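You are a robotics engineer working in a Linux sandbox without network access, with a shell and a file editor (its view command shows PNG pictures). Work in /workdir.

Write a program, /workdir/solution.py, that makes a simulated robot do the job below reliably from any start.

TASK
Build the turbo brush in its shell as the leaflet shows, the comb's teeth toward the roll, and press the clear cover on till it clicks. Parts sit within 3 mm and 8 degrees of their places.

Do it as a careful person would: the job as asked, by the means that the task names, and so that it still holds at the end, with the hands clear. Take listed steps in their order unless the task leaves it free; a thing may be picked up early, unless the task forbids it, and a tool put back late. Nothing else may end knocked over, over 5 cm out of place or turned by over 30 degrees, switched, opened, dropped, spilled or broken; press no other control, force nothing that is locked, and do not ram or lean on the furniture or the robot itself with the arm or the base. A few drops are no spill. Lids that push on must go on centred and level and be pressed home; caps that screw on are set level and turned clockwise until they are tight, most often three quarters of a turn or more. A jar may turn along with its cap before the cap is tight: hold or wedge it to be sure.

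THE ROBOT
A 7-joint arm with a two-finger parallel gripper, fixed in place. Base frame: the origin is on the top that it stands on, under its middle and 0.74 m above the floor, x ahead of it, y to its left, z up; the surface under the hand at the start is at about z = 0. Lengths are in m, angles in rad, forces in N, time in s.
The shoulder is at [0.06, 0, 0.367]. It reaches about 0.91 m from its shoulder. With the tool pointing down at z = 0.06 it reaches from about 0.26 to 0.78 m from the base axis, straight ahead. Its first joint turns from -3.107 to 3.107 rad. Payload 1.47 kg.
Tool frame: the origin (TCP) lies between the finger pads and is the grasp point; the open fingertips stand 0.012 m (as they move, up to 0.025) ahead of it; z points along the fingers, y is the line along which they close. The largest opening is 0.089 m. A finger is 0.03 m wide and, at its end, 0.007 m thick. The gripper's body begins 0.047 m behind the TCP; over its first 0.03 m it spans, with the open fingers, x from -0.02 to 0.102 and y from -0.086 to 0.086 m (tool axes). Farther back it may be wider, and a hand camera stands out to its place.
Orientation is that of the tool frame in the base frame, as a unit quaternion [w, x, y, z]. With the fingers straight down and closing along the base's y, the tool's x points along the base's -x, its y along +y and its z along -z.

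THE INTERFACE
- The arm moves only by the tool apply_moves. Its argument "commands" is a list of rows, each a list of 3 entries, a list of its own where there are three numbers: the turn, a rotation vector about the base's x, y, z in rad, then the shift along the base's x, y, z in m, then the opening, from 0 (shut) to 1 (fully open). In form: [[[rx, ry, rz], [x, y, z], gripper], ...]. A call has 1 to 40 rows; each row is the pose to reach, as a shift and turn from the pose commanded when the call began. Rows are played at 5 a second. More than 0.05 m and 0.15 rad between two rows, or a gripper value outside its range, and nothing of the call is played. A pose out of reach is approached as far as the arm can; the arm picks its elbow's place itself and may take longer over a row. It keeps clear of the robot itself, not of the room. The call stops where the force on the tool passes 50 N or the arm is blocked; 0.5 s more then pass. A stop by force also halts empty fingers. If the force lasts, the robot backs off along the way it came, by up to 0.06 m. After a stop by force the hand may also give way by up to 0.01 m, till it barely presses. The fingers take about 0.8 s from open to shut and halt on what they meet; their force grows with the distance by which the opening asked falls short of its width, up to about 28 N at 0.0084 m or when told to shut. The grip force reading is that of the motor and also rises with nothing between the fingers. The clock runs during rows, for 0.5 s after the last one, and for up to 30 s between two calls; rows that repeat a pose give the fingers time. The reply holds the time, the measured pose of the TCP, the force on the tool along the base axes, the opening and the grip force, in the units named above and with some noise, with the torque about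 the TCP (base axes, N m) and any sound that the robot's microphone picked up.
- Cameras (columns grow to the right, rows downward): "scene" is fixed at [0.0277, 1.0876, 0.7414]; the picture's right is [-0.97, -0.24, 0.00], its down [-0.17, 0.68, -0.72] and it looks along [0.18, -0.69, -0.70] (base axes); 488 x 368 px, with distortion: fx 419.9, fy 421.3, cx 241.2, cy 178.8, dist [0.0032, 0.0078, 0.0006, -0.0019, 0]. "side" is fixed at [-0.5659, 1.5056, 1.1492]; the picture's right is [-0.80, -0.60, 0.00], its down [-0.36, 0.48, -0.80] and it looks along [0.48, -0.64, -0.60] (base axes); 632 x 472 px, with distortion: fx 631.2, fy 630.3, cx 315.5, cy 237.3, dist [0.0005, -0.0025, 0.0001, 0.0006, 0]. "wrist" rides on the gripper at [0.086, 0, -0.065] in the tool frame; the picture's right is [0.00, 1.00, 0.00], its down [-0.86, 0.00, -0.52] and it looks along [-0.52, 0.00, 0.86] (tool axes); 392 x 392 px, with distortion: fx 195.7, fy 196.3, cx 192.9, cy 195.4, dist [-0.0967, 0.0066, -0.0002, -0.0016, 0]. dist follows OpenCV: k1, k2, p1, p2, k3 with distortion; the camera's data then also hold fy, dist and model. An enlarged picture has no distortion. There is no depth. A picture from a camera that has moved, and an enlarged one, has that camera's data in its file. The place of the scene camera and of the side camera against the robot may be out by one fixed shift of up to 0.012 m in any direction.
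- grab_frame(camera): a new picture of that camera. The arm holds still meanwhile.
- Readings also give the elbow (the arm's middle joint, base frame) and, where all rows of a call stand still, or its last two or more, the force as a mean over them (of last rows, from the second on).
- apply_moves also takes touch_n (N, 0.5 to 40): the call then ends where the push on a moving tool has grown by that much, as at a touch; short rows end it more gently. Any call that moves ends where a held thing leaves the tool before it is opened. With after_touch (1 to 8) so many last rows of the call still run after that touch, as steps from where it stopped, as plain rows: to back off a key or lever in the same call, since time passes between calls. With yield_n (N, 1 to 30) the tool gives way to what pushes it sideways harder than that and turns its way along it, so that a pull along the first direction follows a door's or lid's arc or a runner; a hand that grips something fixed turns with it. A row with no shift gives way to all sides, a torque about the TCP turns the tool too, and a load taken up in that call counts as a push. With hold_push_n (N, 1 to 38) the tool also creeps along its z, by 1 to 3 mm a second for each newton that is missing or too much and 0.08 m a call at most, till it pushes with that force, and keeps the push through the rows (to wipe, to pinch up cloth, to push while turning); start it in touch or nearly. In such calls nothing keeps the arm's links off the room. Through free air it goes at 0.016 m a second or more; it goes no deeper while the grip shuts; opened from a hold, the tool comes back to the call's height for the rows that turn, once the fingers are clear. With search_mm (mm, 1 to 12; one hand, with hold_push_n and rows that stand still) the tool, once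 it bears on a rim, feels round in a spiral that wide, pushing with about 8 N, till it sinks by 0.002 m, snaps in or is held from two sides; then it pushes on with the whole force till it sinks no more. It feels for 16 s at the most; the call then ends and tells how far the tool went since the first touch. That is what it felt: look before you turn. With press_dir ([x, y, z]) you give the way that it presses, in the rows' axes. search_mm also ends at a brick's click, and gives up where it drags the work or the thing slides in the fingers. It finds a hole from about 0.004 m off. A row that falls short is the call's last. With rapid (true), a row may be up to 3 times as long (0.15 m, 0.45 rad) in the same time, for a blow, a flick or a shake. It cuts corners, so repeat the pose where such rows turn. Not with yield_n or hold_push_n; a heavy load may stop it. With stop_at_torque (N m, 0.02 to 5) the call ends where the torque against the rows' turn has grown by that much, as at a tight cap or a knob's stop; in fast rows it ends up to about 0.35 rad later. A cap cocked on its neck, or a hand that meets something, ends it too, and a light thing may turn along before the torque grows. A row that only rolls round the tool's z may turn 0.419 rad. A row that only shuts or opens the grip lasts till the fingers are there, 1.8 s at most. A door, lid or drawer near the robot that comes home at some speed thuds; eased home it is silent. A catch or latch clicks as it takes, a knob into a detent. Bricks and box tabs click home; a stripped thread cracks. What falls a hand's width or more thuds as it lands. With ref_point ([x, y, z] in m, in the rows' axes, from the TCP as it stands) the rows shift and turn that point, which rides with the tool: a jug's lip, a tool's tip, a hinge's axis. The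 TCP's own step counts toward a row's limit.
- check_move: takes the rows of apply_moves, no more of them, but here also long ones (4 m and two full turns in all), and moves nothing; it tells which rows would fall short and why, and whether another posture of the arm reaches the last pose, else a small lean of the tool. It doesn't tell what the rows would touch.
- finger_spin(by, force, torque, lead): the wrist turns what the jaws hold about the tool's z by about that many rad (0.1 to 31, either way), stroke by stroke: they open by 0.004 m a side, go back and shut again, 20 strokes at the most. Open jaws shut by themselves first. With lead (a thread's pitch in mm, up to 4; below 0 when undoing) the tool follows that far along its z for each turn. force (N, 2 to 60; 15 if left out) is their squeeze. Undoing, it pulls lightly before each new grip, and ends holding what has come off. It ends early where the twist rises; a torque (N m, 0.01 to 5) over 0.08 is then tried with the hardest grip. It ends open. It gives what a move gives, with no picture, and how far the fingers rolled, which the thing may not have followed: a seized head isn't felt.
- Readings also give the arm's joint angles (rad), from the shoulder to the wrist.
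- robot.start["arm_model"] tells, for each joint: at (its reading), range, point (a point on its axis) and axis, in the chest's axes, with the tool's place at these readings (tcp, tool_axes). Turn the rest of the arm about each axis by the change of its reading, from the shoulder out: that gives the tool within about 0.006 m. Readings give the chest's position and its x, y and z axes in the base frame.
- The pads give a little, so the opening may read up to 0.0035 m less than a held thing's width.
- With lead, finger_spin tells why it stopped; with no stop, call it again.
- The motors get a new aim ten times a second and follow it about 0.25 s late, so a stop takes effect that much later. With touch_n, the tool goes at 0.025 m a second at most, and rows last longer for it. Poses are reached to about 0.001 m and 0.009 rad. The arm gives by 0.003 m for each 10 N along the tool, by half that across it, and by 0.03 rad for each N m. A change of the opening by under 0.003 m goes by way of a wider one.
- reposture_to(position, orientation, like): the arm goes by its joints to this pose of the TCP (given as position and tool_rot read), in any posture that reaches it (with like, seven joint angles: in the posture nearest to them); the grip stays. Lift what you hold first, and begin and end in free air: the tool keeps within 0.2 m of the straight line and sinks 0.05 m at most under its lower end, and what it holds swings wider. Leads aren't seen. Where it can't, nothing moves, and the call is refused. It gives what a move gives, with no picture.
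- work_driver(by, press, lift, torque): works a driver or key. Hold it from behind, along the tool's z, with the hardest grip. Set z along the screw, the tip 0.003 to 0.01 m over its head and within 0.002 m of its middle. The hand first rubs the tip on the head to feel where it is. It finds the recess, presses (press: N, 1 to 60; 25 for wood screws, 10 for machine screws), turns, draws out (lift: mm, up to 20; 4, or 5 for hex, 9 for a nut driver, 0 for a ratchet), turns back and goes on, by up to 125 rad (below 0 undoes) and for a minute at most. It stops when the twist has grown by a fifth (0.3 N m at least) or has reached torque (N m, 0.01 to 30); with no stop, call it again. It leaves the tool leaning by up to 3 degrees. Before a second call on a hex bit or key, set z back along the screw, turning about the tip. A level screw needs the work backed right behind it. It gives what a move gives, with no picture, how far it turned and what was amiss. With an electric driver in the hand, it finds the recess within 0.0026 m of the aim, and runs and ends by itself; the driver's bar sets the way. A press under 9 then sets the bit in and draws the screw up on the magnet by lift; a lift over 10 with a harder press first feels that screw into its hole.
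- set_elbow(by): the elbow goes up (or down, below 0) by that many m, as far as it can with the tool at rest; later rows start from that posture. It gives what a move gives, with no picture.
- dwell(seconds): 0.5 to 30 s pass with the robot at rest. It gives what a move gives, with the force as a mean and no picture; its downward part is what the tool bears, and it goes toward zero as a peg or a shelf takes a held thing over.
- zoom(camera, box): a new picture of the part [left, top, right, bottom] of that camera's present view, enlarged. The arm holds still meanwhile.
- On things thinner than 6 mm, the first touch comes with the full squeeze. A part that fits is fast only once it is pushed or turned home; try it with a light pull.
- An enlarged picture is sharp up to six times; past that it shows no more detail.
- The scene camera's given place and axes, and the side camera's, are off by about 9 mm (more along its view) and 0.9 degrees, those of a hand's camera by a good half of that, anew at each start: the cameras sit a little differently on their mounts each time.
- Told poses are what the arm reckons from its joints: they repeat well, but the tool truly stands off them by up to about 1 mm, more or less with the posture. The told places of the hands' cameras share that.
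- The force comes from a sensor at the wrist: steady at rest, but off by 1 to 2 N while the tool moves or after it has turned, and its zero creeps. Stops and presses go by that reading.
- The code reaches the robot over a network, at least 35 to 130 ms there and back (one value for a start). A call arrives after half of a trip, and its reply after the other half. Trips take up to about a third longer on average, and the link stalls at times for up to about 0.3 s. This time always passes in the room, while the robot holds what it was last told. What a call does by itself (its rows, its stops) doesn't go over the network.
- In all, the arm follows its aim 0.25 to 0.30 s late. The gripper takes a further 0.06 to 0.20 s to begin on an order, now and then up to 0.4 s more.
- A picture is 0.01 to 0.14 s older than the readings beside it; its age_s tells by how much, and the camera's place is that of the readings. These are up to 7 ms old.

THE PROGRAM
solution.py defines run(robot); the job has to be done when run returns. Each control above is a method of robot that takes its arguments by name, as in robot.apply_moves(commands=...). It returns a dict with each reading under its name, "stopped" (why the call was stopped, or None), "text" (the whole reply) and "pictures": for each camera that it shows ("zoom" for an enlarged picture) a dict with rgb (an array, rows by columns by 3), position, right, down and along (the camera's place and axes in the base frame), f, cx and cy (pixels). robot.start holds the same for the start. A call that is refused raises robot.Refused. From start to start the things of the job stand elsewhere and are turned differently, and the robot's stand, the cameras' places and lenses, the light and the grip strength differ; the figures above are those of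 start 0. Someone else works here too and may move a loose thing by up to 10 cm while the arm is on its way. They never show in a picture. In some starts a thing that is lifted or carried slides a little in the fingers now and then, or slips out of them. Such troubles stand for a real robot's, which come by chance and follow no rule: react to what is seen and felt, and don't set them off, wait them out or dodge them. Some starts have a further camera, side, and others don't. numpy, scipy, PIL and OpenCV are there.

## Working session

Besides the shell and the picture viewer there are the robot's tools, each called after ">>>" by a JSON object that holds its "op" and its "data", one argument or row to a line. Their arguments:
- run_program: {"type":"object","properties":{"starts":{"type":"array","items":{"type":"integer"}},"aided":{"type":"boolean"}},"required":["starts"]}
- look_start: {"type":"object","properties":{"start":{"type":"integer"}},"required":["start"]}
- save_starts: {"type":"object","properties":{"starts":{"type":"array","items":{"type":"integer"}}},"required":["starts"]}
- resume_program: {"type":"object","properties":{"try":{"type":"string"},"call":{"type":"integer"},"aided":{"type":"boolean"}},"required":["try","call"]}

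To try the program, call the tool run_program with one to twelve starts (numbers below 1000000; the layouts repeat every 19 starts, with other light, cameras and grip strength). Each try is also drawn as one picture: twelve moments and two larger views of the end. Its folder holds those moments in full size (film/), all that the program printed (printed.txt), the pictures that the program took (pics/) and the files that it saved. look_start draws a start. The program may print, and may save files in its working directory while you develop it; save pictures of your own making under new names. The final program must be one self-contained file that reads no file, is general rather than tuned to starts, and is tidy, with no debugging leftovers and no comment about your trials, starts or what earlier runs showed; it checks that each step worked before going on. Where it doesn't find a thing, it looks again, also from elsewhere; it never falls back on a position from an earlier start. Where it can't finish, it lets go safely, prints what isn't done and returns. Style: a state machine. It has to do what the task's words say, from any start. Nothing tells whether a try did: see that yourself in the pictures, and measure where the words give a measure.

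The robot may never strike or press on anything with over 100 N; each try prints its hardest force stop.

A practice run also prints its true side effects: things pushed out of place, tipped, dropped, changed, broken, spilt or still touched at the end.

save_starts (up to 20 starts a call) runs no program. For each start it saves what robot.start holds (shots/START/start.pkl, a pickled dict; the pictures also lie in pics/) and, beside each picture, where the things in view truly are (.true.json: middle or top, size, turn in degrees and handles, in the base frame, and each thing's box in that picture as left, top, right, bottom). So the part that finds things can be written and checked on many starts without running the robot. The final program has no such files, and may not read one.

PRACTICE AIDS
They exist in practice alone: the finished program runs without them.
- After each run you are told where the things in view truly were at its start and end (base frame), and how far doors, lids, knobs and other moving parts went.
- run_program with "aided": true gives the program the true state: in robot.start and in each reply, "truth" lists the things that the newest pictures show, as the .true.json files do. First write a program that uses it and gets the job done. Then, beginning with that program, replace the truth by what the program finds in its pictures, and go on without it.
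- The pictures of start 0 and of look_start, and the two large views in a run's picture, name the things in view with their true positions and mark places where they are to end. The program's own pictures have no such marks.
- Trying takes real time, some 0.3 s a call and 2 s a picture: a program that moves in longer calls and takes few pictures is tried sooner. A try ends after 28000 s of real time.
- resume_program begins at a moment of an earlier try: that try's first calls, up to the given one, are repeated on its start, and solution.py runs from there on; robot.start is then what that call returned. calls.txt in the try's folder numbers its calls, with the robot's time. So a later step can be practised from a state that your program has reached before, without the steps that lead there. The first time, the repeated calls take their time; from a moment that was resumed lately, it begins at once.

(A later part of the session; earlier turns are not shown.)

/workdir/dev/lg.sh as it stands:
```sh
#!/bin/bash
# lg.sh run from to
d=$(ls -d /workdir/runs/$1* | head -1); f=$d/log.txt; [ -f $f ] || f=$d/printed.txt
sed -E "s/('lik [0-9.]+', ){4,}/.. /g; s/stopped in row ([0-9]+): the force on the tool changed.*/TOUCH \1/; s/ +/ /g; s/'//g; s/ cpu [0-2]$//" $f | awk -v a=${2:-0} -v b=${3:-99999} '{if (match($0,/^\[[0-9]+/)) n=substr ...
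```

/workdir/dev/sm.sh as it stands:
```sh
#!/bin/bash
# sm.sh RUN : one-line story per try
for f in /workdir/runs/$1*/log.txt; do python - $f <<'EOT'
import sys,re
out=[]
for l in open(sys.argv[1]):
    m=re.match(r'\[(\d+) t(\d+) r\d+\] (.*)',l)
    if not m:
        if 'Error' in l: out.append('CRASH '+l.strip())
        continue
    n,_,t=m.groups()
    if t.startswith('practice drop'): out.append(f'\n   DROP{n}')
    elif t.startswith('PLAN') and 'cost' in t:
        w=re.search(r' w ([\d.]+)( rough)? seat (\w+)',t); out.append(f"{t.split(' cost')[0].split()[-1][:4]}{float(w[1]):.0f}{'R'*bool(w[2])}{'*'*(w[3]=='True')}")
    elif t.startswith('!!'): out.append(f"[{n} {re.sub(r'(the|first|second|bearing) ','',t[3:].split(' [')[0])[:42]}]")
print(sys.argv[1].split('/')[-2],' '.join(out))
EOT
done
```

```bash
cd /workdir/dev; ls; ./sm.sh 044 | tail -60; cat mk.sh; awk 'length>140{print FILENAME": "FNR": "length}' src/*
```

```text
c1.py
c2.py
c3.py
c4.py
c6.npy
c7.npy
cal1.py
cal2.py
cal3.py
calib.pkl
cmp.py
col1.py
col2.py
colours.pkl
dbg.py
devlib.py
e1.py
e2.py
e3.py
ed1.py
ed2.py
ed3.py
ed4.py
ed5.py
ed6.py
err10.npy
exp_drag.py
exp_path.py
g_hand.py
g_parts.py
g_parts2.py
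g_shell.py
g_shell2.py
hv.py
kin0.py
lg.sh
lib0.py
lq.sh
meas.py
mk.sh
mkd.sh
mkr.sh
mont.py
n1.py
ov.py
p1.py
p2.py
p3.py
p4.py
pans
parts.pkl
poses.pkl
pr1.py
pr2.py
q1.py
q2.py
q3.py
q4.py
q5.py
q6.py
replay.py
s1.py
s2.py
shell.pkl
shell2.pkl
sm.sh
src
src_bak1
src_bak2
src_bak3
src_bak4
src_bak5
src_bak6
src_bak7
sub.py
t_plan.py
t_search.py
t_truth.py
tables.pkl
v1.py
v2.py
x1.py
x2.py
x3.py
x4.py
x5.py
x6.py
x7.py
y1.py
y2.py
y3.py
y4.py
y5.py
y6.py
y7.py
z1.py
z2.py
z3.py
z4.py
z5.py
z6.py
044_start220 bloc8* bloc16* comb3* roll32* gear8* turb43* neck35* cove14* [431 The brush is built and its cover is on. ]
044_start221 bloc8* bloc8 bloc8* comb3* roll32* gear8* turb43* neck35* cove14* [503 The brush is built and its cover is on. ]
044_start222 bloc8* bloc8* comb3* roll32* gear8* turb43* neck35* cove41* [408 The brush is built and its cover is on. ]
044_start223 bloc8* bloc8* comb3* comb3* roll32* gear8* turb43* neck35* cove14* [476 The brush is built and its cover is on. ]
044_start224 bloc8* bloc8* comb3* roll32* gear8* turb43* neck35* cove14* [459 The brush is built and its cover is on. ]
044_start225 bloc8* bloc8* comb3* roll32* gear38 gear8* turb43* neck35* cove14* [483 The brush is built and its cover is on. ]
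044_start226 bloc8* bloc16* comb3* roll32* gear8* turb43* neck35* cove14* [474 The brush is built and its cover is on. ]
044_start227 bloc8* bloc8 bloc8 bloc8* comb3* roll32* gear8* turb43* neck35* cove14* [497 The brush is built and its cover is on. ]
044_start228 bloc16 bloc16 bloc8* bloc8* [186 PICK: hand fell short (stopped in row 4: h] bloc8 bloc8* comb3* roll32* gear38 gear8* turb43* neck35* cove14* [614 The brush is built and its cover is on. ]
044_start229 bloc16 bloc8* bloc16* comb3* roll32* gear38 gear8* turb43* neck35* cove14* [491 The brush is built and its cover is on. ]
#!/bin/bash
# mk.sh [dbg.py [RESUME-tuple]]
cd /workdir/dev; cat src/*.py $1 > ../solution.py
[ -n "$2" ] && sed -i "s/^RESUME = None/RESUME = $2/" ../solution.py
python -c "import ast;ast.parse(open('/workdir/solution.py').read())" && wc -l ../solution.py
src/40_arm.py: 169: 145
src/70_job.py: 59: 141
```

```bash
cd /workdir/dev; cat src/00_head.py src/10*.py src/20*.py 2>/dev/null | cut -c1-200; ls src; wc -l src/*
```

```text
"""Builds the turbo brush in its shell and presses the clear cover on.

Every thing of the job is a model made of convex solids. The hand camera finds each one by its
colours and edges; a planner picks a grip that clears the surroundings both where the part lies and
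where it goes. A state machine takes the parts in the leaflet's order and checks each step by touch
and by sight.

Lengths are in mm and poses are 4 x 4 matrices; only the class Arm speaks the robot's units.
"""
import collections
import contextlib
import enum
import functools
import itertools

import cv2
import numpy as np
from scipy.linalg import block_diag
from scipy.ndimage import gaussian_filter1d
from scipy.spatial import ConvexHull, KDTree
from scipy.spatial.distance import cdist
from scipy.spatial.transform import Rotation


# ---------------------------------------------------------------------------------------------
# Poses and solids
# ---------------------------------------------------------------------------------------------

def shift(x=0.0, y=0.0, z=0.0):
    pose = np.eye(4)
    pose[:3, 3] = x, y, z
    return pose


def turn(axis, degrees):
    """Rotation about the axis 'x', 'y' or 'z'."""
    i, j = {'x': (1, 2), 'y': (2, 0), 'z': (0, 1)}[axis]
    cos, sin = np.cos(np.radians(degrees)), np.sin(np.radians(degrees))
    pose = np.eye(4)
    pose[i, i], pose[i, j], pose[j, i], pose[j, j] = cos, -sin, sin, cos
    return pose


def twist(step):
    """Pose of a shift and a rotation vector, given as six numbers."""
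    pose = shift(*step[:3])
    pose[:3, :3] = Rotation.from_rotvec(step[3:]).as_matrix()
    return pose


def untwist(pose):
    return np.r_[pose[:3, 3], Rotation.from_matrix(pose[:3, :3]).as_rotvec()]


def inverse(pose):
    result = np.eye(4)
    result[:3, :3] = pose[:3, :3].T
    result[:3, 3] = -pose[:3, 3] @ pose[:3, :3]
    return result


def carry(pose, points):
    return np.asarray(points, float) @ pose[:3, :3].T + pose[:3, 3]


def unit(vectors):
    return vectors / np.maximum(np.linalg.norm(vectors, axis=-1, keepdims=True), 1e-9)


def thinned(items, most):
    return items[np.linspace(0, len(items) - 1, min(most, len(items))).astype(int)]


def box(xs, ys, zs):
    return np.array(list(itertools.product(xs, ys, zs)), float)


def prism(axis, ends, outline):
    """A convex outline drawn out along an axis; it lists the two other coordinates in order."""
    return np.vstack([np.insert(np.array(outline, float), 'xyz'.index(axis), end, axis=1) for end in ends])


def rod(axis, ends, diameter, sides=20):
    angles = np.arange(sides) * 2 * np.pi / sides
    radius = diameter / 2 * (1 + (np.pi / sides) ** 2 / 6)
    return prism(axis, ends, radius * np.c_[np.cos(angles), np.sin(angles)])


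def both_sides(solids, axis='x'):
    """The solids and their mirror images."""
    sign = np.where(np.arange(3) == 'xyz'.index(axis), -1, 1)
    return list(solids) + [solid * sign for solid in solids]


def moved(pose, solids):
    return [carry(pose, solid) for solid in solids]


def inset(path, depth):
    """The open path, moved to its left by depth."""
    along = unit(np.diff(np.array(path, float), axis=0))
    left = np.c_[-along[:, 1], along[:, 0]]
    before, after = np.vstack([left[:1], left]), np.vstack([left, left[-1:]])
    return path + depth * (before + after) / (1 + (before * after).sum(1))[:, None]


def walls(path, profile):
    """Solids that follow the path with a cross-section of (depth to the left, height) corners."""
    rings = [np.insert(inset(path, depth), 2, height, axis=1) for depth, height in profile]
    return [np.vstack([ring[i:i + 2] for ring in rings]) for i in range(len(path) - 1)]


class Model:
    """A union of coloured convex solids, with points sampled along its edges and over its faces.

    The colour named first is its main one; alike are the turns that leave it as it is, and
    contrast tells how well its edges show."""

    def __init__(self, step, alike=(np.eye(4),), contrast=1.0, **solids_by_colour):
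        self.step, self.contrast, self.main_colour = step, contrast, next(iter(solids_by_colour))
        self.alike, self.spins = np.array(alike), len(alike) > 2
        self.solids = [solid for solids in solids_by_colour.values() for solid in solids]
        self.colours = np.array([colour for colour, solids in solids_by_colour.items() for _ in solids])
        self.corners = np.vstack(self.solids)
        self.centre = (self.corners.min(0) + self.corners.max(0)) / 2
        self.radius = np.linalg.norm(self.corners - self.centre, axis=1).max()
        self.balls = np.array([np.r_[solid.mean(0), np.linalg.norm(solid - solid.mean(0), axis=1).max()]
                               for solid in self.solids])
        self.planes, edges, faces = zip(*(self._sample(index) for index in range(len(self.solids))))
        self.first_plane = np.cumsum([0] + [len(planes) for planes in self.planes[:-1]])
        self.all_planes = np.vstack(self.planes)
        self.edges = self._true_edges(np.vstack(edges), np.repeat(self.colours, [len(e) for e in edges]))
        self.sharp = (self.edges[:, 2] * self.edges[:, 3]).sum(1) < 0.9
        skin = np.vstack(faces)
        exposed = self.distance(skin[:, 0] + 0.2 * skin[:, 1]) > 0
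        self.skin = skin[exposed]
        self.skin_colour = np.repeat(self.colours, [len(f) for f in faces])[exposed]
        self.patch = self.skin[self.skin_colour == self.main_colour, 0].mean(0)
        self.cloud = np.vstack([self.skin[:, 0], self.edges[self.sharp, 0]])

    def _sample(self, index):
        """Planes of a solid, its edge samples (point, direction, two normals, two ways across the
        faces) and its face samples (point, normal)."""
        solid = self.solids[index]
        hull = ConvexHull(solid)
        face = (np.abs(hull.equations[:, None] - hull.equations).max(2) < 1e-3).argmax(1)
        normals = hull.equations[:, :3]
        edges, faces = [], []
        for i, k in itertools.product(range(len(face)), range(3)):
            j = hull.neighbors[i, k]
            if face[i] < face[j]:
                start, end = solid[np.delete(hull.simplices[i], k)]
                along = unit(end - start)
                across = np.cross(along, normals[[i, j]])
                across *= np.sign((across * normals[[j, i]]).sum(1))[:, None]
                count = int(np.ceil(np.linalg.norm(end - start) / self.step))
                edges += [[start + (end - start) * (n + 0.5) / count, along, normals[i], normals[j], *across]
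                          for n in range(count)]
        triangles = solid[hull.simplices]
        sides = triangles[:, 1:] - triangles[:, :1]
        area = np.linalg.norm(np.cross(sides[:, 0], sides[:, 1]), axis=1) / 2
        count = int(area.sum() / self.step ** 2 / 2) + 4
        which = np.searchsorted(np.cumsum(area), (np.arange(count) + 0.5) / count * area.sum())
        mix = np.outer(np.arange(count), [0.7549, 0.5698]) % 1
        mix = np.where(mix.sum(1, keepdims=True) > 1, 1 - mix, mix)
        faces = np.stack([triangles[which, 0] + (mix[:, :, None] * sides[which]).sum(1), normals[which]], 1)
        return hull.equations[np.unique(face)], np.array(edges), faces

    def _true_edges(self, edges, colours):
        """Leaves out the edges that are buried, and the seams where like-coloured faces run on."""
        point = edges[:, 0]
        keep = np.zeros(len(edges), bool)
        for side in (0, 1):
            keep |= self.distance(point - 0.1 * edges[:, 4 + side] + 0.05 * edges[:, 2 + side]) > 0
        for side in (0, 1):
            beyond, out = point + 0.3 * edges[:, 4 + side], 0.1 * edges[:, 2 + side]
            under = self._distances(beyond - out)
            keep &= ~((under.min(1) < 0) & (self.colours[under.argmin(1)] == colours)
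                      & (self.distance(beyond + out) > 0) & ((edges[:, 2] * edges[:, 3]).sum(1) < 0.9))
        return edges[keep]

    def _distances(self, points):
        heights = points @ self.all_planes[:, :3].T + self.all_planes[:, 3]
        return np.maximum.reduceat(heights, self.first_plane, axis=1)

    def distance(self, points):
        """A lower bound of the distance of each point from the model; negative inside it."""
        return self._distances(points).min(1)

    def nearest_alike(self, pose, other):
        """The pose that looks like the first and is turned least against the second."""
        twins = pose @ self.alike
        return twins[(twins[:, :3, :3] * other[:3, :3]).sum((1, 2)).argmax()]

    def apart(self, pose, other):
        """How far two poses are apart, in mm and in degrees."""
        step = inverse(other) @ self.nearest_alike(pose, other)
        cosine = step[0, 0] if self.spins else (np.trace(step[:3, :3]) - 1) / 2
        return np.linalg.norm(carry(step, self.centre) - self.centre), np.degrees(np.arccos(np.clip(cosine, -1, 1)))

    def hides(self, points, eye):
        """Which points the model hides from the eye."""
        rays = points - eye
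        lengths = np.linalg.norm(rays, axis=1)
        rays = rays / lengths[:, None]
        to_balls = self.balls[:, :3] - eye
        near = (to_balls ** 2).sum(1) - (rays @ to_balls.T) ** 2 < self.balls[:, 3] ** 2
        hidden = np.zeros(len(points), bool)
        for index in np.flatnonzero(near.any(0) & (self.colours != 'clear')):
            chosen = np.flatnonzero(near[:, index] & ~hidden)
            planes = self.planes[index]
            rate = rays[chosen] @ planes[:, :3].T + 1e-12
            crossing = -(planes[:, :3] @ eye + planes[:, 3] + 0.03) / rate
            enter = np.where(rate < 0, crossing, 0).max(1)
            leave = np.where(rate > 0, crossing, np.inf).min(1)
            hidden[chosen] = enter < np.minimum(leave, lengths[chosen] - 0.2)
        return hidden

    def outline(self, eye):
        """Points and directions of the edges that face the eye."""
        facing = (self.edges[:, 2:4] * (eye - self.edges[:, :1])).sum(2) > 0
        return self.edges[np.where(self.sharp, facing.any(1), facing.sum(1) == 1), :2]


class Body:
    """A model in a pose: in the base frame, or in the tool frame while it is held."""

    def __init__(self, model, pose, held=False):
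        self.model, self.pose, self.held = model, pose, held

    def pose_in(self, view):
        return view.tool @ self.pose if self.held else self.pose

    @property
    def middle(self):
        return carry(self.pose, self.model.centre)

    @property
    def corners(self):
        return carry(self.pose, self.model.corners)

    def distance(self, points):
        return self.model.distance(carry(inverse(self.pose), points))


# ---------------------------------------------------------------------------------------------
# The things of the job and the robot's hand. The shell's y points to its neck, z = 0 is the table.
# ---------------------------------------------------------------------------------------------

def fork(thickness, width, notch, foot, seat, top, chamfer):
    """An upright with a notch for an axle along x."""
    ends = (-thickness / 2, thickness / 2)
    prong = [(notch / 2, foot), (width / 2, foot), (width / 2, top), (notch / 2 + chamfer, top), (notch / 2, top - 3)]
    return both_sides([prism('x', ends, prong)], 'y') + [box(ends, (-notch / 2, notch / 2), (foot, seat))]


def comb_holder(foot):
    cheek = prism('x', (45.4, 50.5), [(2, foot), (4.5, foot), (4.5, foot + 13), (3.3, foot + 13), (2, foot + 10.3)])
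    return both_sides([cheek], 'y') + [box((50.5, 53.5), (-4.5, 4.5), (foot, foot + 13))]


def neck_cradle(foot, top):
    """A trough along y."""
    ends = (-18.8, 18.8)
    cheek = prism('y', ends, [(7.3, foot), (21.9, foot), (21.9, top), (18.8, top), (7.3, top - 11.5)])
    return both_sides([cheek]) + [box((-7.3, 7.3), ends, (foot, top - 11.5))]


def make_shell():
    path = np.array([(0, -82), (78, -82), (86, -74), (86, 10), (36, 54), (21.9, 54)])
    inner = inset(path, 6.25)
    half = walls(path, [(0, 9), (0, 21), (4.5, 21), (4.5, 9)]) + walls(path, [(4.5, 9), (4.5, 26.9), (6.25, 26.9), (6.25, 9)])
    half += [prism('z', (9, 13), [*inner[:3], (79.75, -59), (0, -59)]), box((61.15, 79.75), (-59, -33), (9, 13)),
             prism('z', (9, 13), [(0, -33), (79.75, -33), *inner[3:5], (0, inner[4, 1])])]
    socket = (both_sides([prism('y', (-10.9, 10.9), [(4.3, 13), (6.2, 13), (6.2, 20), (4.3, 18)])])
              + both_sides([prism('x', (-6.2, 6.2), [(8.4, 13), (10.9, 13), (10.9, 20), (8.4, 17.5)])], 'y'))
    half += moved(shift(67.3, -46), socket) + moved(shift(0, -69), comb_holder(13))
    solids = both_sides(half) + moved(shift(0, 63.15), neck_cradle(9, 28.9)) + [box((-19.7, 19.7), (37.3, 39.1), (13, 16.8))]
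    for x, y in (-67, -16), (-45.5, -16), (-45.5, 11), (22.8, 11):
        solids += moved(shift(x, y), fork(4, 12.7, 6.8, 13, 32.7, 42, 1.75))
    return Model(3.0, dark=solids)


def make_cover():
    path = np.array([(0, -68), (78, -68), (86, -60), (86, 24), (36, 68), (23, 68)])
    roof = (30.6, 31.8, 44.8, 44)
    dome = [(side * x, y, z) for (x, y), top in zip(path[1:], roof) for side in (-1, 1) for z in (6, top)]
    handle = prism('x', (-6.8, 6.8), [(-25.3, 37.2), (17.7, 43.8), (13.7, 58), (-21.8, 58)])
    rim = both_sides(walls(path, [(0, 0), (0, 6), (2.2, 6), (2.2, 0)]))
    return Model(3.0, contrast=0.7, purple=[handle], clear=[np.array(dome)], rim=rim)


def finger_reach(gap):
    """How far the fingertips stand ahead of the tool's origin."""
    return np.sqrt(55 ** 2 - (gap / 2 - 9) ** 2) - 29.9


@functools.lru_cache(maxsize=None)
def hand_model(gap):
    """The fingers at this opening, their links and the gripper's body, in the tool frame."""
    y, z = gap / 2, finger_reach(gap)
    swing = np.arcsin((y - 9) / 55) + np.radians(27)
    knuckle = 35 + 55 * np.sin(swing), 55 * np.cos(swing) - 91
    finger = [box((-15.5, 15.5), (y, y + 7.4), (z - 39, z)), box((-9, 9), (y, y + 14.3), (z - 39, z - 9)),
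              prism('x', (-14.5, 14.5), [(y + 2, z - 39), (y + 14, z - 39), (y + 18, z - 46), (27, -78), (13, -78)]),
              prism('x', (-8, 8), [(y + 14, z - 39), (y + 32, z - 57), knuckle, (45, -95), (20, -76)])]
    housing = np.vstack([box((-22, 22), (-43, 43), (-47,)), box((-25, 25), (-51, 51), (-54,)), box((-38, 38), (-51, 51), (-150,))])
    return Model(12.0, dark=both_sides(finger, 'y') + [housing, box((-58, -30), (-15, 15), (-120, -80))],
                 clear=[box((70, 102), (-17, 17), (-100, -47)), box((30, 80), (-8, 8), (-150, -90)), rod('z', (-290, -150), 96, 8)])


SPINS = [turn('x', angle) for angle in range(0, 360, 10)]
SHELL = make_shell()
SHELL_BOARD = Model(4.0, wood=[box((-99.8, 99.8), (-97.8, 95.7), (0, 8.6))],
                    white=both_sides([box((86.7, 96.4), (-65.9, 7.8), (8.6, 17.5))])
                    + [box((-29.8, 29.8), (-92.5, -82.7), (8.6, 17.5)), box((-18, 18), (82.2, 91.8), (8.6, 17.5))])
SHELL_ON_BOARD = Model(4.0, dark=SHELL.solids, wood=SHELL_BOARD.solids[:1], white=SHELL_BOARD.solids[1:])
AXLE_BOARD = Model(4.0, wood=[box((-85, 85), (-130, 130), (0, 9))] + moved(shift(36, 81), neck_cradle(9, 28))
                   + [solid for x, y in ((-67.3, -95), (67.3, -95), (-31.2, -15), (37.2, -15), (-55.7, 75), (-34.2, 75))
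                      for solid in moved(shift(x, y), fork(4, 12.7, 6.8, 9, 31, 37, 1.75))])
COMB_BOARD = Model(4.0, dark=[box((-75, 75), (-78, 22), (0, 9))] + both_sides(comb_holder(9)))
ROOM = Model(200.0, clear=[box((-900, 1200), (445, 900), (0, 1200)), prism('x', (400, 1200), [(215, 0), (355, 270), (415, 0)]),
                           prism('y', (-130, 220), [(450, 0), (450, 25), (680, 100), (1200, 300), (1200, 0)])])
LEAFLET = Model(15.0, white=[prism('x', (-210, 210), [(-96, 0), (-96, 3.5), (43.4, 265.7), (96, 0)])],
                mark=moved(shift(0, -96, 3.5) @ turn('x', 62), [box((-202, 202), (8, 289), (-1, 0.1))]))
STAND = Model(8.0, dark=[box((-140, 139), (-130, 216), (68, 103)), rod('z', (0, 68), 220),
                         carry(shift(-85, 160), rod('z', (103, 600), 70, 8))],
              white=moved(shift(60), [rod('z', (103, 116), 130), rod('z', (116, 240), 104), rod('z', (240, 430), 190)]))

BLOCK = Model(1.2, [np.eye(4), turn('z', 180)], brass=fork(8, 16, 6.7, 0, 12, 25, 2.8))
COMB = Model(1.8, [np.eye(4), shift(z=30) @ turn('y', 180)], red=[box((-49.8, 49.8), (-1.5, 1.5), (0, 30))]
             + [prism('x', (x - 1.1, x + 1.1), [(1.3, 7.65), (5.5, 15), (1.3, 22.35)]) for x in range(-40, 41, 5)])
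ROLL = Model(2.0, SPINS, purple=[rod('x', (-48.1, -45), 32.1, 28), rod('x', (-45, 56.9), 21, 24),
                                 rod('x', (56.9, 60), 32.1, 28), rod('x', (60, 63.1), 10.8, 16)],
             white=[rod('x', (-60.1, -52), 27.2), rod('x', (-63.1, -48), 10.8, 16)], steel=[rod('x', (-73.8, 73.8), 5.8, 16)])
GEAR = Model(1.5, SPINS + [turn('z', 180) @ spin for spin in SPINS],
             orange=[rod('x', (-8.35, 8.35), 10.8, 16), rod('x', (-4, 4), 37.6, 32)], steel=[rod('x', (-14.6, 14.6), 5.8, 16)])
TURBINE = Model(2.0, SPINS, green=[rod('x', (-26.4, -22.3), 10.8, 16), rod('x', (0.3, 32.4), 42.9, 32), rod('x', (32.4, 36.4), 10.8, 16)],
                brass=[rod('x', (-43.6, -35.6), 19.3)], steel=[rod('x', (-35.6, 44.4), 5.8, 16)])
NECK = Model(2.0, SPINS, grey=[rod('x', (-33, -28.7), 41, 32), rod('x', (-28.7, 33), 35, 32)],
             mark=[rod('x', (-33.1, 33.1), 30, 32)] + [rod('x', (x, x + 1.3), 35.6, 32) for x in (19, 23, 27)])
COVER = make_cover()
00_head.py
10_geometry.py
20_models.py
30_vision.py
40_arm.py
50_plan.py
60_scene.py
70_job.py
    22 src/00_head.py
   221 src/10_geometry.py
    99 src/20_models.py
   368 src/30_vision.py
   222 src/40_arm.py
   278 src/50_plan.py
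   253 src/60_scene.py
   404 src/70_job.py
  1867 total
```

```bash
cd /workdir; ls; ls tries 2>/dev/null | tail -12; cat dev/lq.sh; cat dev/sm.sh
```

```text
dev
pics
runs
shots
solution.py
start0
#!/bin/bash
# quiet log
W=${W:-220} /workdir/dev/lg.sh "$@" | grep -v "apply {touch_n: 5.0}.*[0-9] $\|LET_GO.*LOOK\|apply {} " | sed 's/drift [^]]*\] [0-9.]*,* *//g; s/ it found no way there; nothing moved//; s/ r[0-9]*\]/]/'
#!/bin/bash
# sm.sh RUN : one-line story per try
for f in /workdir/runs/$1*/log.txt; do python - $f <<'EOT'
import sys,re
out=[]
for l in open(sys.argv[1]):
    m=re.match(r'\[(\d+) t(\d+) r\d+\] (.*)',l)
    if not m:
        if 'Error' in l: out.append('CRASH '+l.strip())
        continue
    n,_,t=m.groups()
    if t.startswith('practice drop'): out.append(f'\n   DROP{n}')
    elif t.startswith('PLAN') and 'cost' in t:
        w=re.search(r' w ([\d.]+)( rough)? seat (\w+)',t); out.append(f"{t.split(' cost')[0].split()[-1][:4]}{float(w[1]):.0f}{'R'*bool(w[2])}{'*'*(w[3]=='True')}")
    elif t.startswith('!!'): out.append(f"[{n} {re.sub(r'(the|first|second|bearing) ','',t[3:].split(' [')[0])[:42]}]")
print(sys.argv[1].split('/')[-2],' '.join(out))
EOT
done
```

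```bash
cd /workdir/dev; cat src/40_arm.py
```

```text
# ---------------------------------------------------------------------------------------------
# The arm
# ---------------------------------------------------------------------------------------------

FULL_GAP = 89.0
POINTING_DOWN = turn('y', 180)


class Setback(Exception):
    """A step did not go as planned."""


class NoWay(Setback):
    """The arm cannot get to a pose."""


class Arm:
    """Kinematics, moves and pictures."""

    def __init__(self, robot):
        self.robot = robot
        model, chest = robot.start['arm_model'], np.array(robot.start['chest position'])
        self.rest, self.axes = np.array(model['at']), unit(np.array(model['axis']))
        self.low, self.high = np.array(model['range']).T
        self.pivots = 1000 * (np.array(model['point']) + chest)
        self.rest_tool = shift(*1000 * (np.array(model['tcp']) + chest))
        self.rest_tool[:3, :3] = Rotation.from_matrix(np.array(model['tool_axes']).T).as_matrix()
        self.reading = robot.dwell(seconds=1.0)
        self.lens = robot.grab_frame(camera='wrist')['pictures']['wrist']
        self.mount = inverse(self.tool) @ told_camera(self.lens)
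        self.optics = Optics()
        self.aim, self.opening, self.barred = self.tool, FULL_GAP, []
        self.latched = False  # whether a catch was heard to take, and not to let go since

    @property
    def tool(self):
        w, x, y, z = self.reading['tool_rot']
        pose = shift(*1000 * np.array(self.reading['position']))
        pose[:3, :3] = Rotation.from_quat([x, y, z, w]).as_matrix()
        return pose

    @property
    def joints(self):
        return np.array(self.reading['joint angles'])

    @property
    def gap(self):
        return 1000 * self.reading['finger_gap']

    def forward(self, joints):
        """The tool's pose, and a point and the direction of each joint's axis."""
        turns = Rotation.from_rotvec(self.axes * (joints - self.rest)[:, None]).as_matrix()
        links = np.tile(np.eye(4), (7, 1, 1))
        links[:, :3, :3], links[:, :3, 3] = turns, self.pivots - np.einsum('nij,nj->ni', turns, self.pivots)
        links = np.array(list(itertools.accumulate(links, np.matmul)))
        pivots = np.einsum('nij,nj->ni', links[:, :3, :3], self.pivots) + links[:, :3, 3]
        return links[-1] @ self.rest_tool, pivots, np.einsum('nij,nj->ni', links[:, :3, :3], self.axes)

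    def forearm(self, joints):
        """Points along the middle of the forearm."""
        return np.linspace(*self.forward(joints)[1][[3, 5]], 6)

    def slack(self, joints):
        """How far the joints are from their limits and from a straight wrist, in rad."""
        return min((joints - self.low).min(), (self.high - joints).min(), abs(joints[5]) + 0.15)

    def solve(self, pose, seed=None, has_room=lambda forearm: True):
        """Joint angles that reach the pose, near the seed or else with room for the forearm; or None."""
        wrist = carry(pose, (0, 0, -270)) - self.pivots[1]
        if np.linalg.norm(wrist) > 721 or any(np.abs((pose - other) * (60, 60, 60, 1)).max() < 8 for other in self.barred):
            return None
        if seed is not None:
            return self._converge(pose, seed, seed[2])
        bearing = np.arctan2(wrist[1], wrist[0])
        side, found = np.copysign(1, (turn('z', -np.degrees(bearing)) @ pose)[1, 2]), []
        for shoulder, roll, pitch in (0.3, 0, 0.9), (0.3, 1.3, 0.9), (1.0, -1.3, -1.0), (0.3, 2.6, 0.9):
            guess = np.array([bearing, shoulder, 0, 2.0, side * roll, pitch, 0])
            spin = self.forward(guess)[0][:3, :3].T @ pose[:3, :3]
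            guess[6] = np.arctan2(spin[1, 0] - spin[0, 1], spin[0, 0] + spin[1, 1])
            joints = self._converge(pose, guess, 0.0, wrap=True)
            if joints is not None and abs(joints[2]) < 0.5 and joints[1] < 1.7 and has_room(self.forearm(joints)):
                found.append(joints)
                if abs(joints[6]) < 2.8 or abs(joints[4]) < 0.8:
                    break
        return max(found, key=self.slack, default=None)

    def _converge(self, pose, joints, swivel, wrap=False):
        joints, last = joints.copy(), np.inf
        for count in range(40):
            tool, pivots, axes = self.forward(joints)
            miss = np.r_[pose[:3, 3] - tool[:3, 3], 300 * Rotation.from_matrix(pose[:3, :3] @ tool[:3, :3].T).as_rotvec()]
            size = np.linalg.norm(miss)
            if size < 0.5:
                return joints
            if count > 6 and size > 0.97 * last:
                return None
            last = size
            rates = np.vstack([np.cross(axes, tool[:3, 3] - pivots).T, 300 * axes.T, [0, 0, 6, 0, 0, 0, 0]])
            step = np.linalg.solve(rates.T @ rates + (2 + size) * np.eye(7), rates.T @ np.r_[miss, 6 * (swivel - joints[2])])
            joints += step * min(1, 0.5 / np.abs(step).max())
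            if wrap and count < 6:
                joints[6] = (joints[6] + np.pi) % (2 * np.pi) - np.pi
            joints = np.clip(joints, self.low + 0.04, self.high - 0.04)
        return None

    def _note(self, reading):
        self.reading = reading
        heard = ' '.join(line for line in reading['text'].splitlines() if line.startswith('heard'))
        if 'snap' in heard or 'pop' in heard:
            self.latched = heard.rfind('snap') > heard.rfind('pop')

    def swing(self, pose, joints=None):
        """A long move by the joints, through free air; tells whether the robot took it on."""
        x, y, z, w = Rotation.from_matrix(pose[:3, :3]).as_quat().tolist()
        posture = {} if joints is None else {'like': joints.tolist()}
        try:
            self._note(self.robot.reposture_to(position=(pose[:3, 3] / 1000).tolist(), orientation=[w, x, y, z], **posture))
        except self.robot.Refused:
            return False
        self.aim = pose
        self._check_arrival(pose)
        return True

    def _check_arrival(self, pose):
        if self.reading['stopped'] or np.linalg.norm(self.tool[:3, 3] - pose[:3, 3]) > 8:
            self.aim = self.tool
            raise Setback(f'the arm did not arrive ({self.reading["stopped"] or "out of reach"})')

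    def _row(self, pose, opening):
        spin = Rotation.from_matrix(pose[:3, :3] @ self.aim[:3, :3].T).as_rotvec()
        return [spin.tolist(), ((pose[:3, 3] - self.aim[:3, 3]) / 1000).tolist(), opening / FULL_GAP]

    def reaches(self, pose):
        """Asks the robot whether it can take the pose, and bars it from all plans if not."""
        refused = 'no clear posture' in self.robot.check_move(commands=[self._row(pose, self.opening)])['text']
        self.barred += [pose] * refused
        return not refused

    def _rows(self, poses, pace):
        """Rows that lead along straight lines through the poses, at pace mm a row."""
        rows, last = [], self.aim
        for pose in poses:
            step = untwist(inverse(last) @ pose)
            count = int(np.ceil(max(np.linalg.norm(step[:3]) / pace, np.linalg.norm(step[3:]) / min(0.12, pace / 60), 1e-3)))
            rows += [self._row(last @ twist(part * step), self.opening) for part in np.arange(1, count + 1) / count]
            last = pose
        return rows

    def move(self, *poses, pace=20.0, **guards):
        """Moves along straight lines; tells whether something stopped the move."""
        rows = self._rows(poses, pace)
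        while len(rows) > 39:
            pace *= 1.3
            rows = self._rows(poses, pace)
        self._note(self.robot.apply_moves(commands=rows + rows[-1:], **guards))
        stopped = bool(self.reading['stopped'])
        self.aim = poses[-1].copy()
        if stopped or guards.get('hold_push_n') or np.linalg.norm(self.tool[:3, 3] - self.aim[:3, 3]) > 4:
            self.aim[:3, 3] = self.tool[:3, 3]
        if np.linalg.norm(untwist(inverse(self.aim) @ self.tool)[3:]) > 0.02:
            self.aim = self.tool
        return stopped

    def follow(self, path, pose):
        """Leads the tool to the pose along a path of joint angles; tells whether the robot took it on."""
        poses = np.array([self.forward(joints)[0] for joints in path[2:-1:2]] + [pose])
        if 'every row is in reach' not in self.robot.check_move(commands=[self._row(step, self.opening) for step in thinned(poses, 40)])['text']:
            return False
        for first in range(0, len(poses), 7):
            self.move(*poses[first:first + 7], pace=40)
            self._check_arrival(poses[first:first + 7][-1])
        return True

    def glide(self, pose, pace=10.0, force=5.0, short=3.0):
        """A straight move that should meet nothing, and may end only so many mm short."""
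        self.move(pose, pace=pace, touch_n=force)
        if np.linalg.norm(self.tool[:3, 3] - pose[:3, 3]) > short:
            raise Setback(f'the hand fell short ({self.reading["stopped"] or "out of reach"})')

    def push(self, force, *path):
        """Presses straight down with that force, on the spot or along the path."""
        self.move(*path or [self.aim] * 10, pace=1.5, hold_push_n=force, press_dir=[0, 0, -1])

    def set_gap(self, opening):
        self.opening = float(np.clip(opening, 0, FULL_GAP))
        self._note(self.robot.apply_moves(commands=[[[0, 0, 0], [0, 0, 0], self.opening / FULL_GAP]] * 2))

    def wait(self):
        self._note(self.robot.dwell(seconds=0.5))

    def pixels(self, points):
        """Where the hand camera's plain picture shows the points."""
        local = carry(inverse(self.tool @ self.mount @ self.optics.error), points)
        flat = np.clip(local[:, :2] / np.maximum(local[:, 2:], 1), -1.3, 1.3)
        square = (flat ** 2).sum(1, keepdims=True)
        flat = flat * (1 + self.lens['dist'][0] * square + self.lens['dist'][1] * square ** 2)
        return flat * [self.lens['f'], self.lens['fy']] + [self.lens['cx'], self.lens['cy']]

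    def _zoom(self, middle, side):
        size = self.lens['rgb'].shape[0]
        side = int(np.clip(side, size / 6, size))
        left, top = (int(corner) for corner in np.clip(np.array(middle) - side / 2, 0, size - side))
        return self.robot.zoom(camera='wrist', box=[left, top, left + side, top + side])['pictures']['zoom']

    def _view(self, picture):
        """What shows through a narrow slit between the fingers is of no use, so such fingers count as shut."""
        hand = Body(hand_model(round(self.gap) if self.gap > 5 else 0), np.eye(4), held=True)
        return View(picture, self.optics, told_camera(picture) @ inverse(self.mount), hand)

    def picture_of(self, points, margin=1.1):
        """An enlarged picture of the hand camera that just holds the points."""
        self.wait()
        pixels = np.clip(self.pixels(points), 0, self.lens['rgb'].shape[0])
        return self._view(self._zoom((pixels.min(0) + pixels.max(0)) / 2, margin * np.ptp(pixels, axis=0).max()))

    def panorama(self):
        """All that the hand camera sees beyond the fingers, in more detail than one picture holds."""
        self.wait()
        size = self.lens['rgb'].shape[0]
        return self._view(stitch([self._zoom((u * size, v * size), 0.358 * size) for v in (0.179, 0.472) for u in (0.179, 0.5, 0.821)]))
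```

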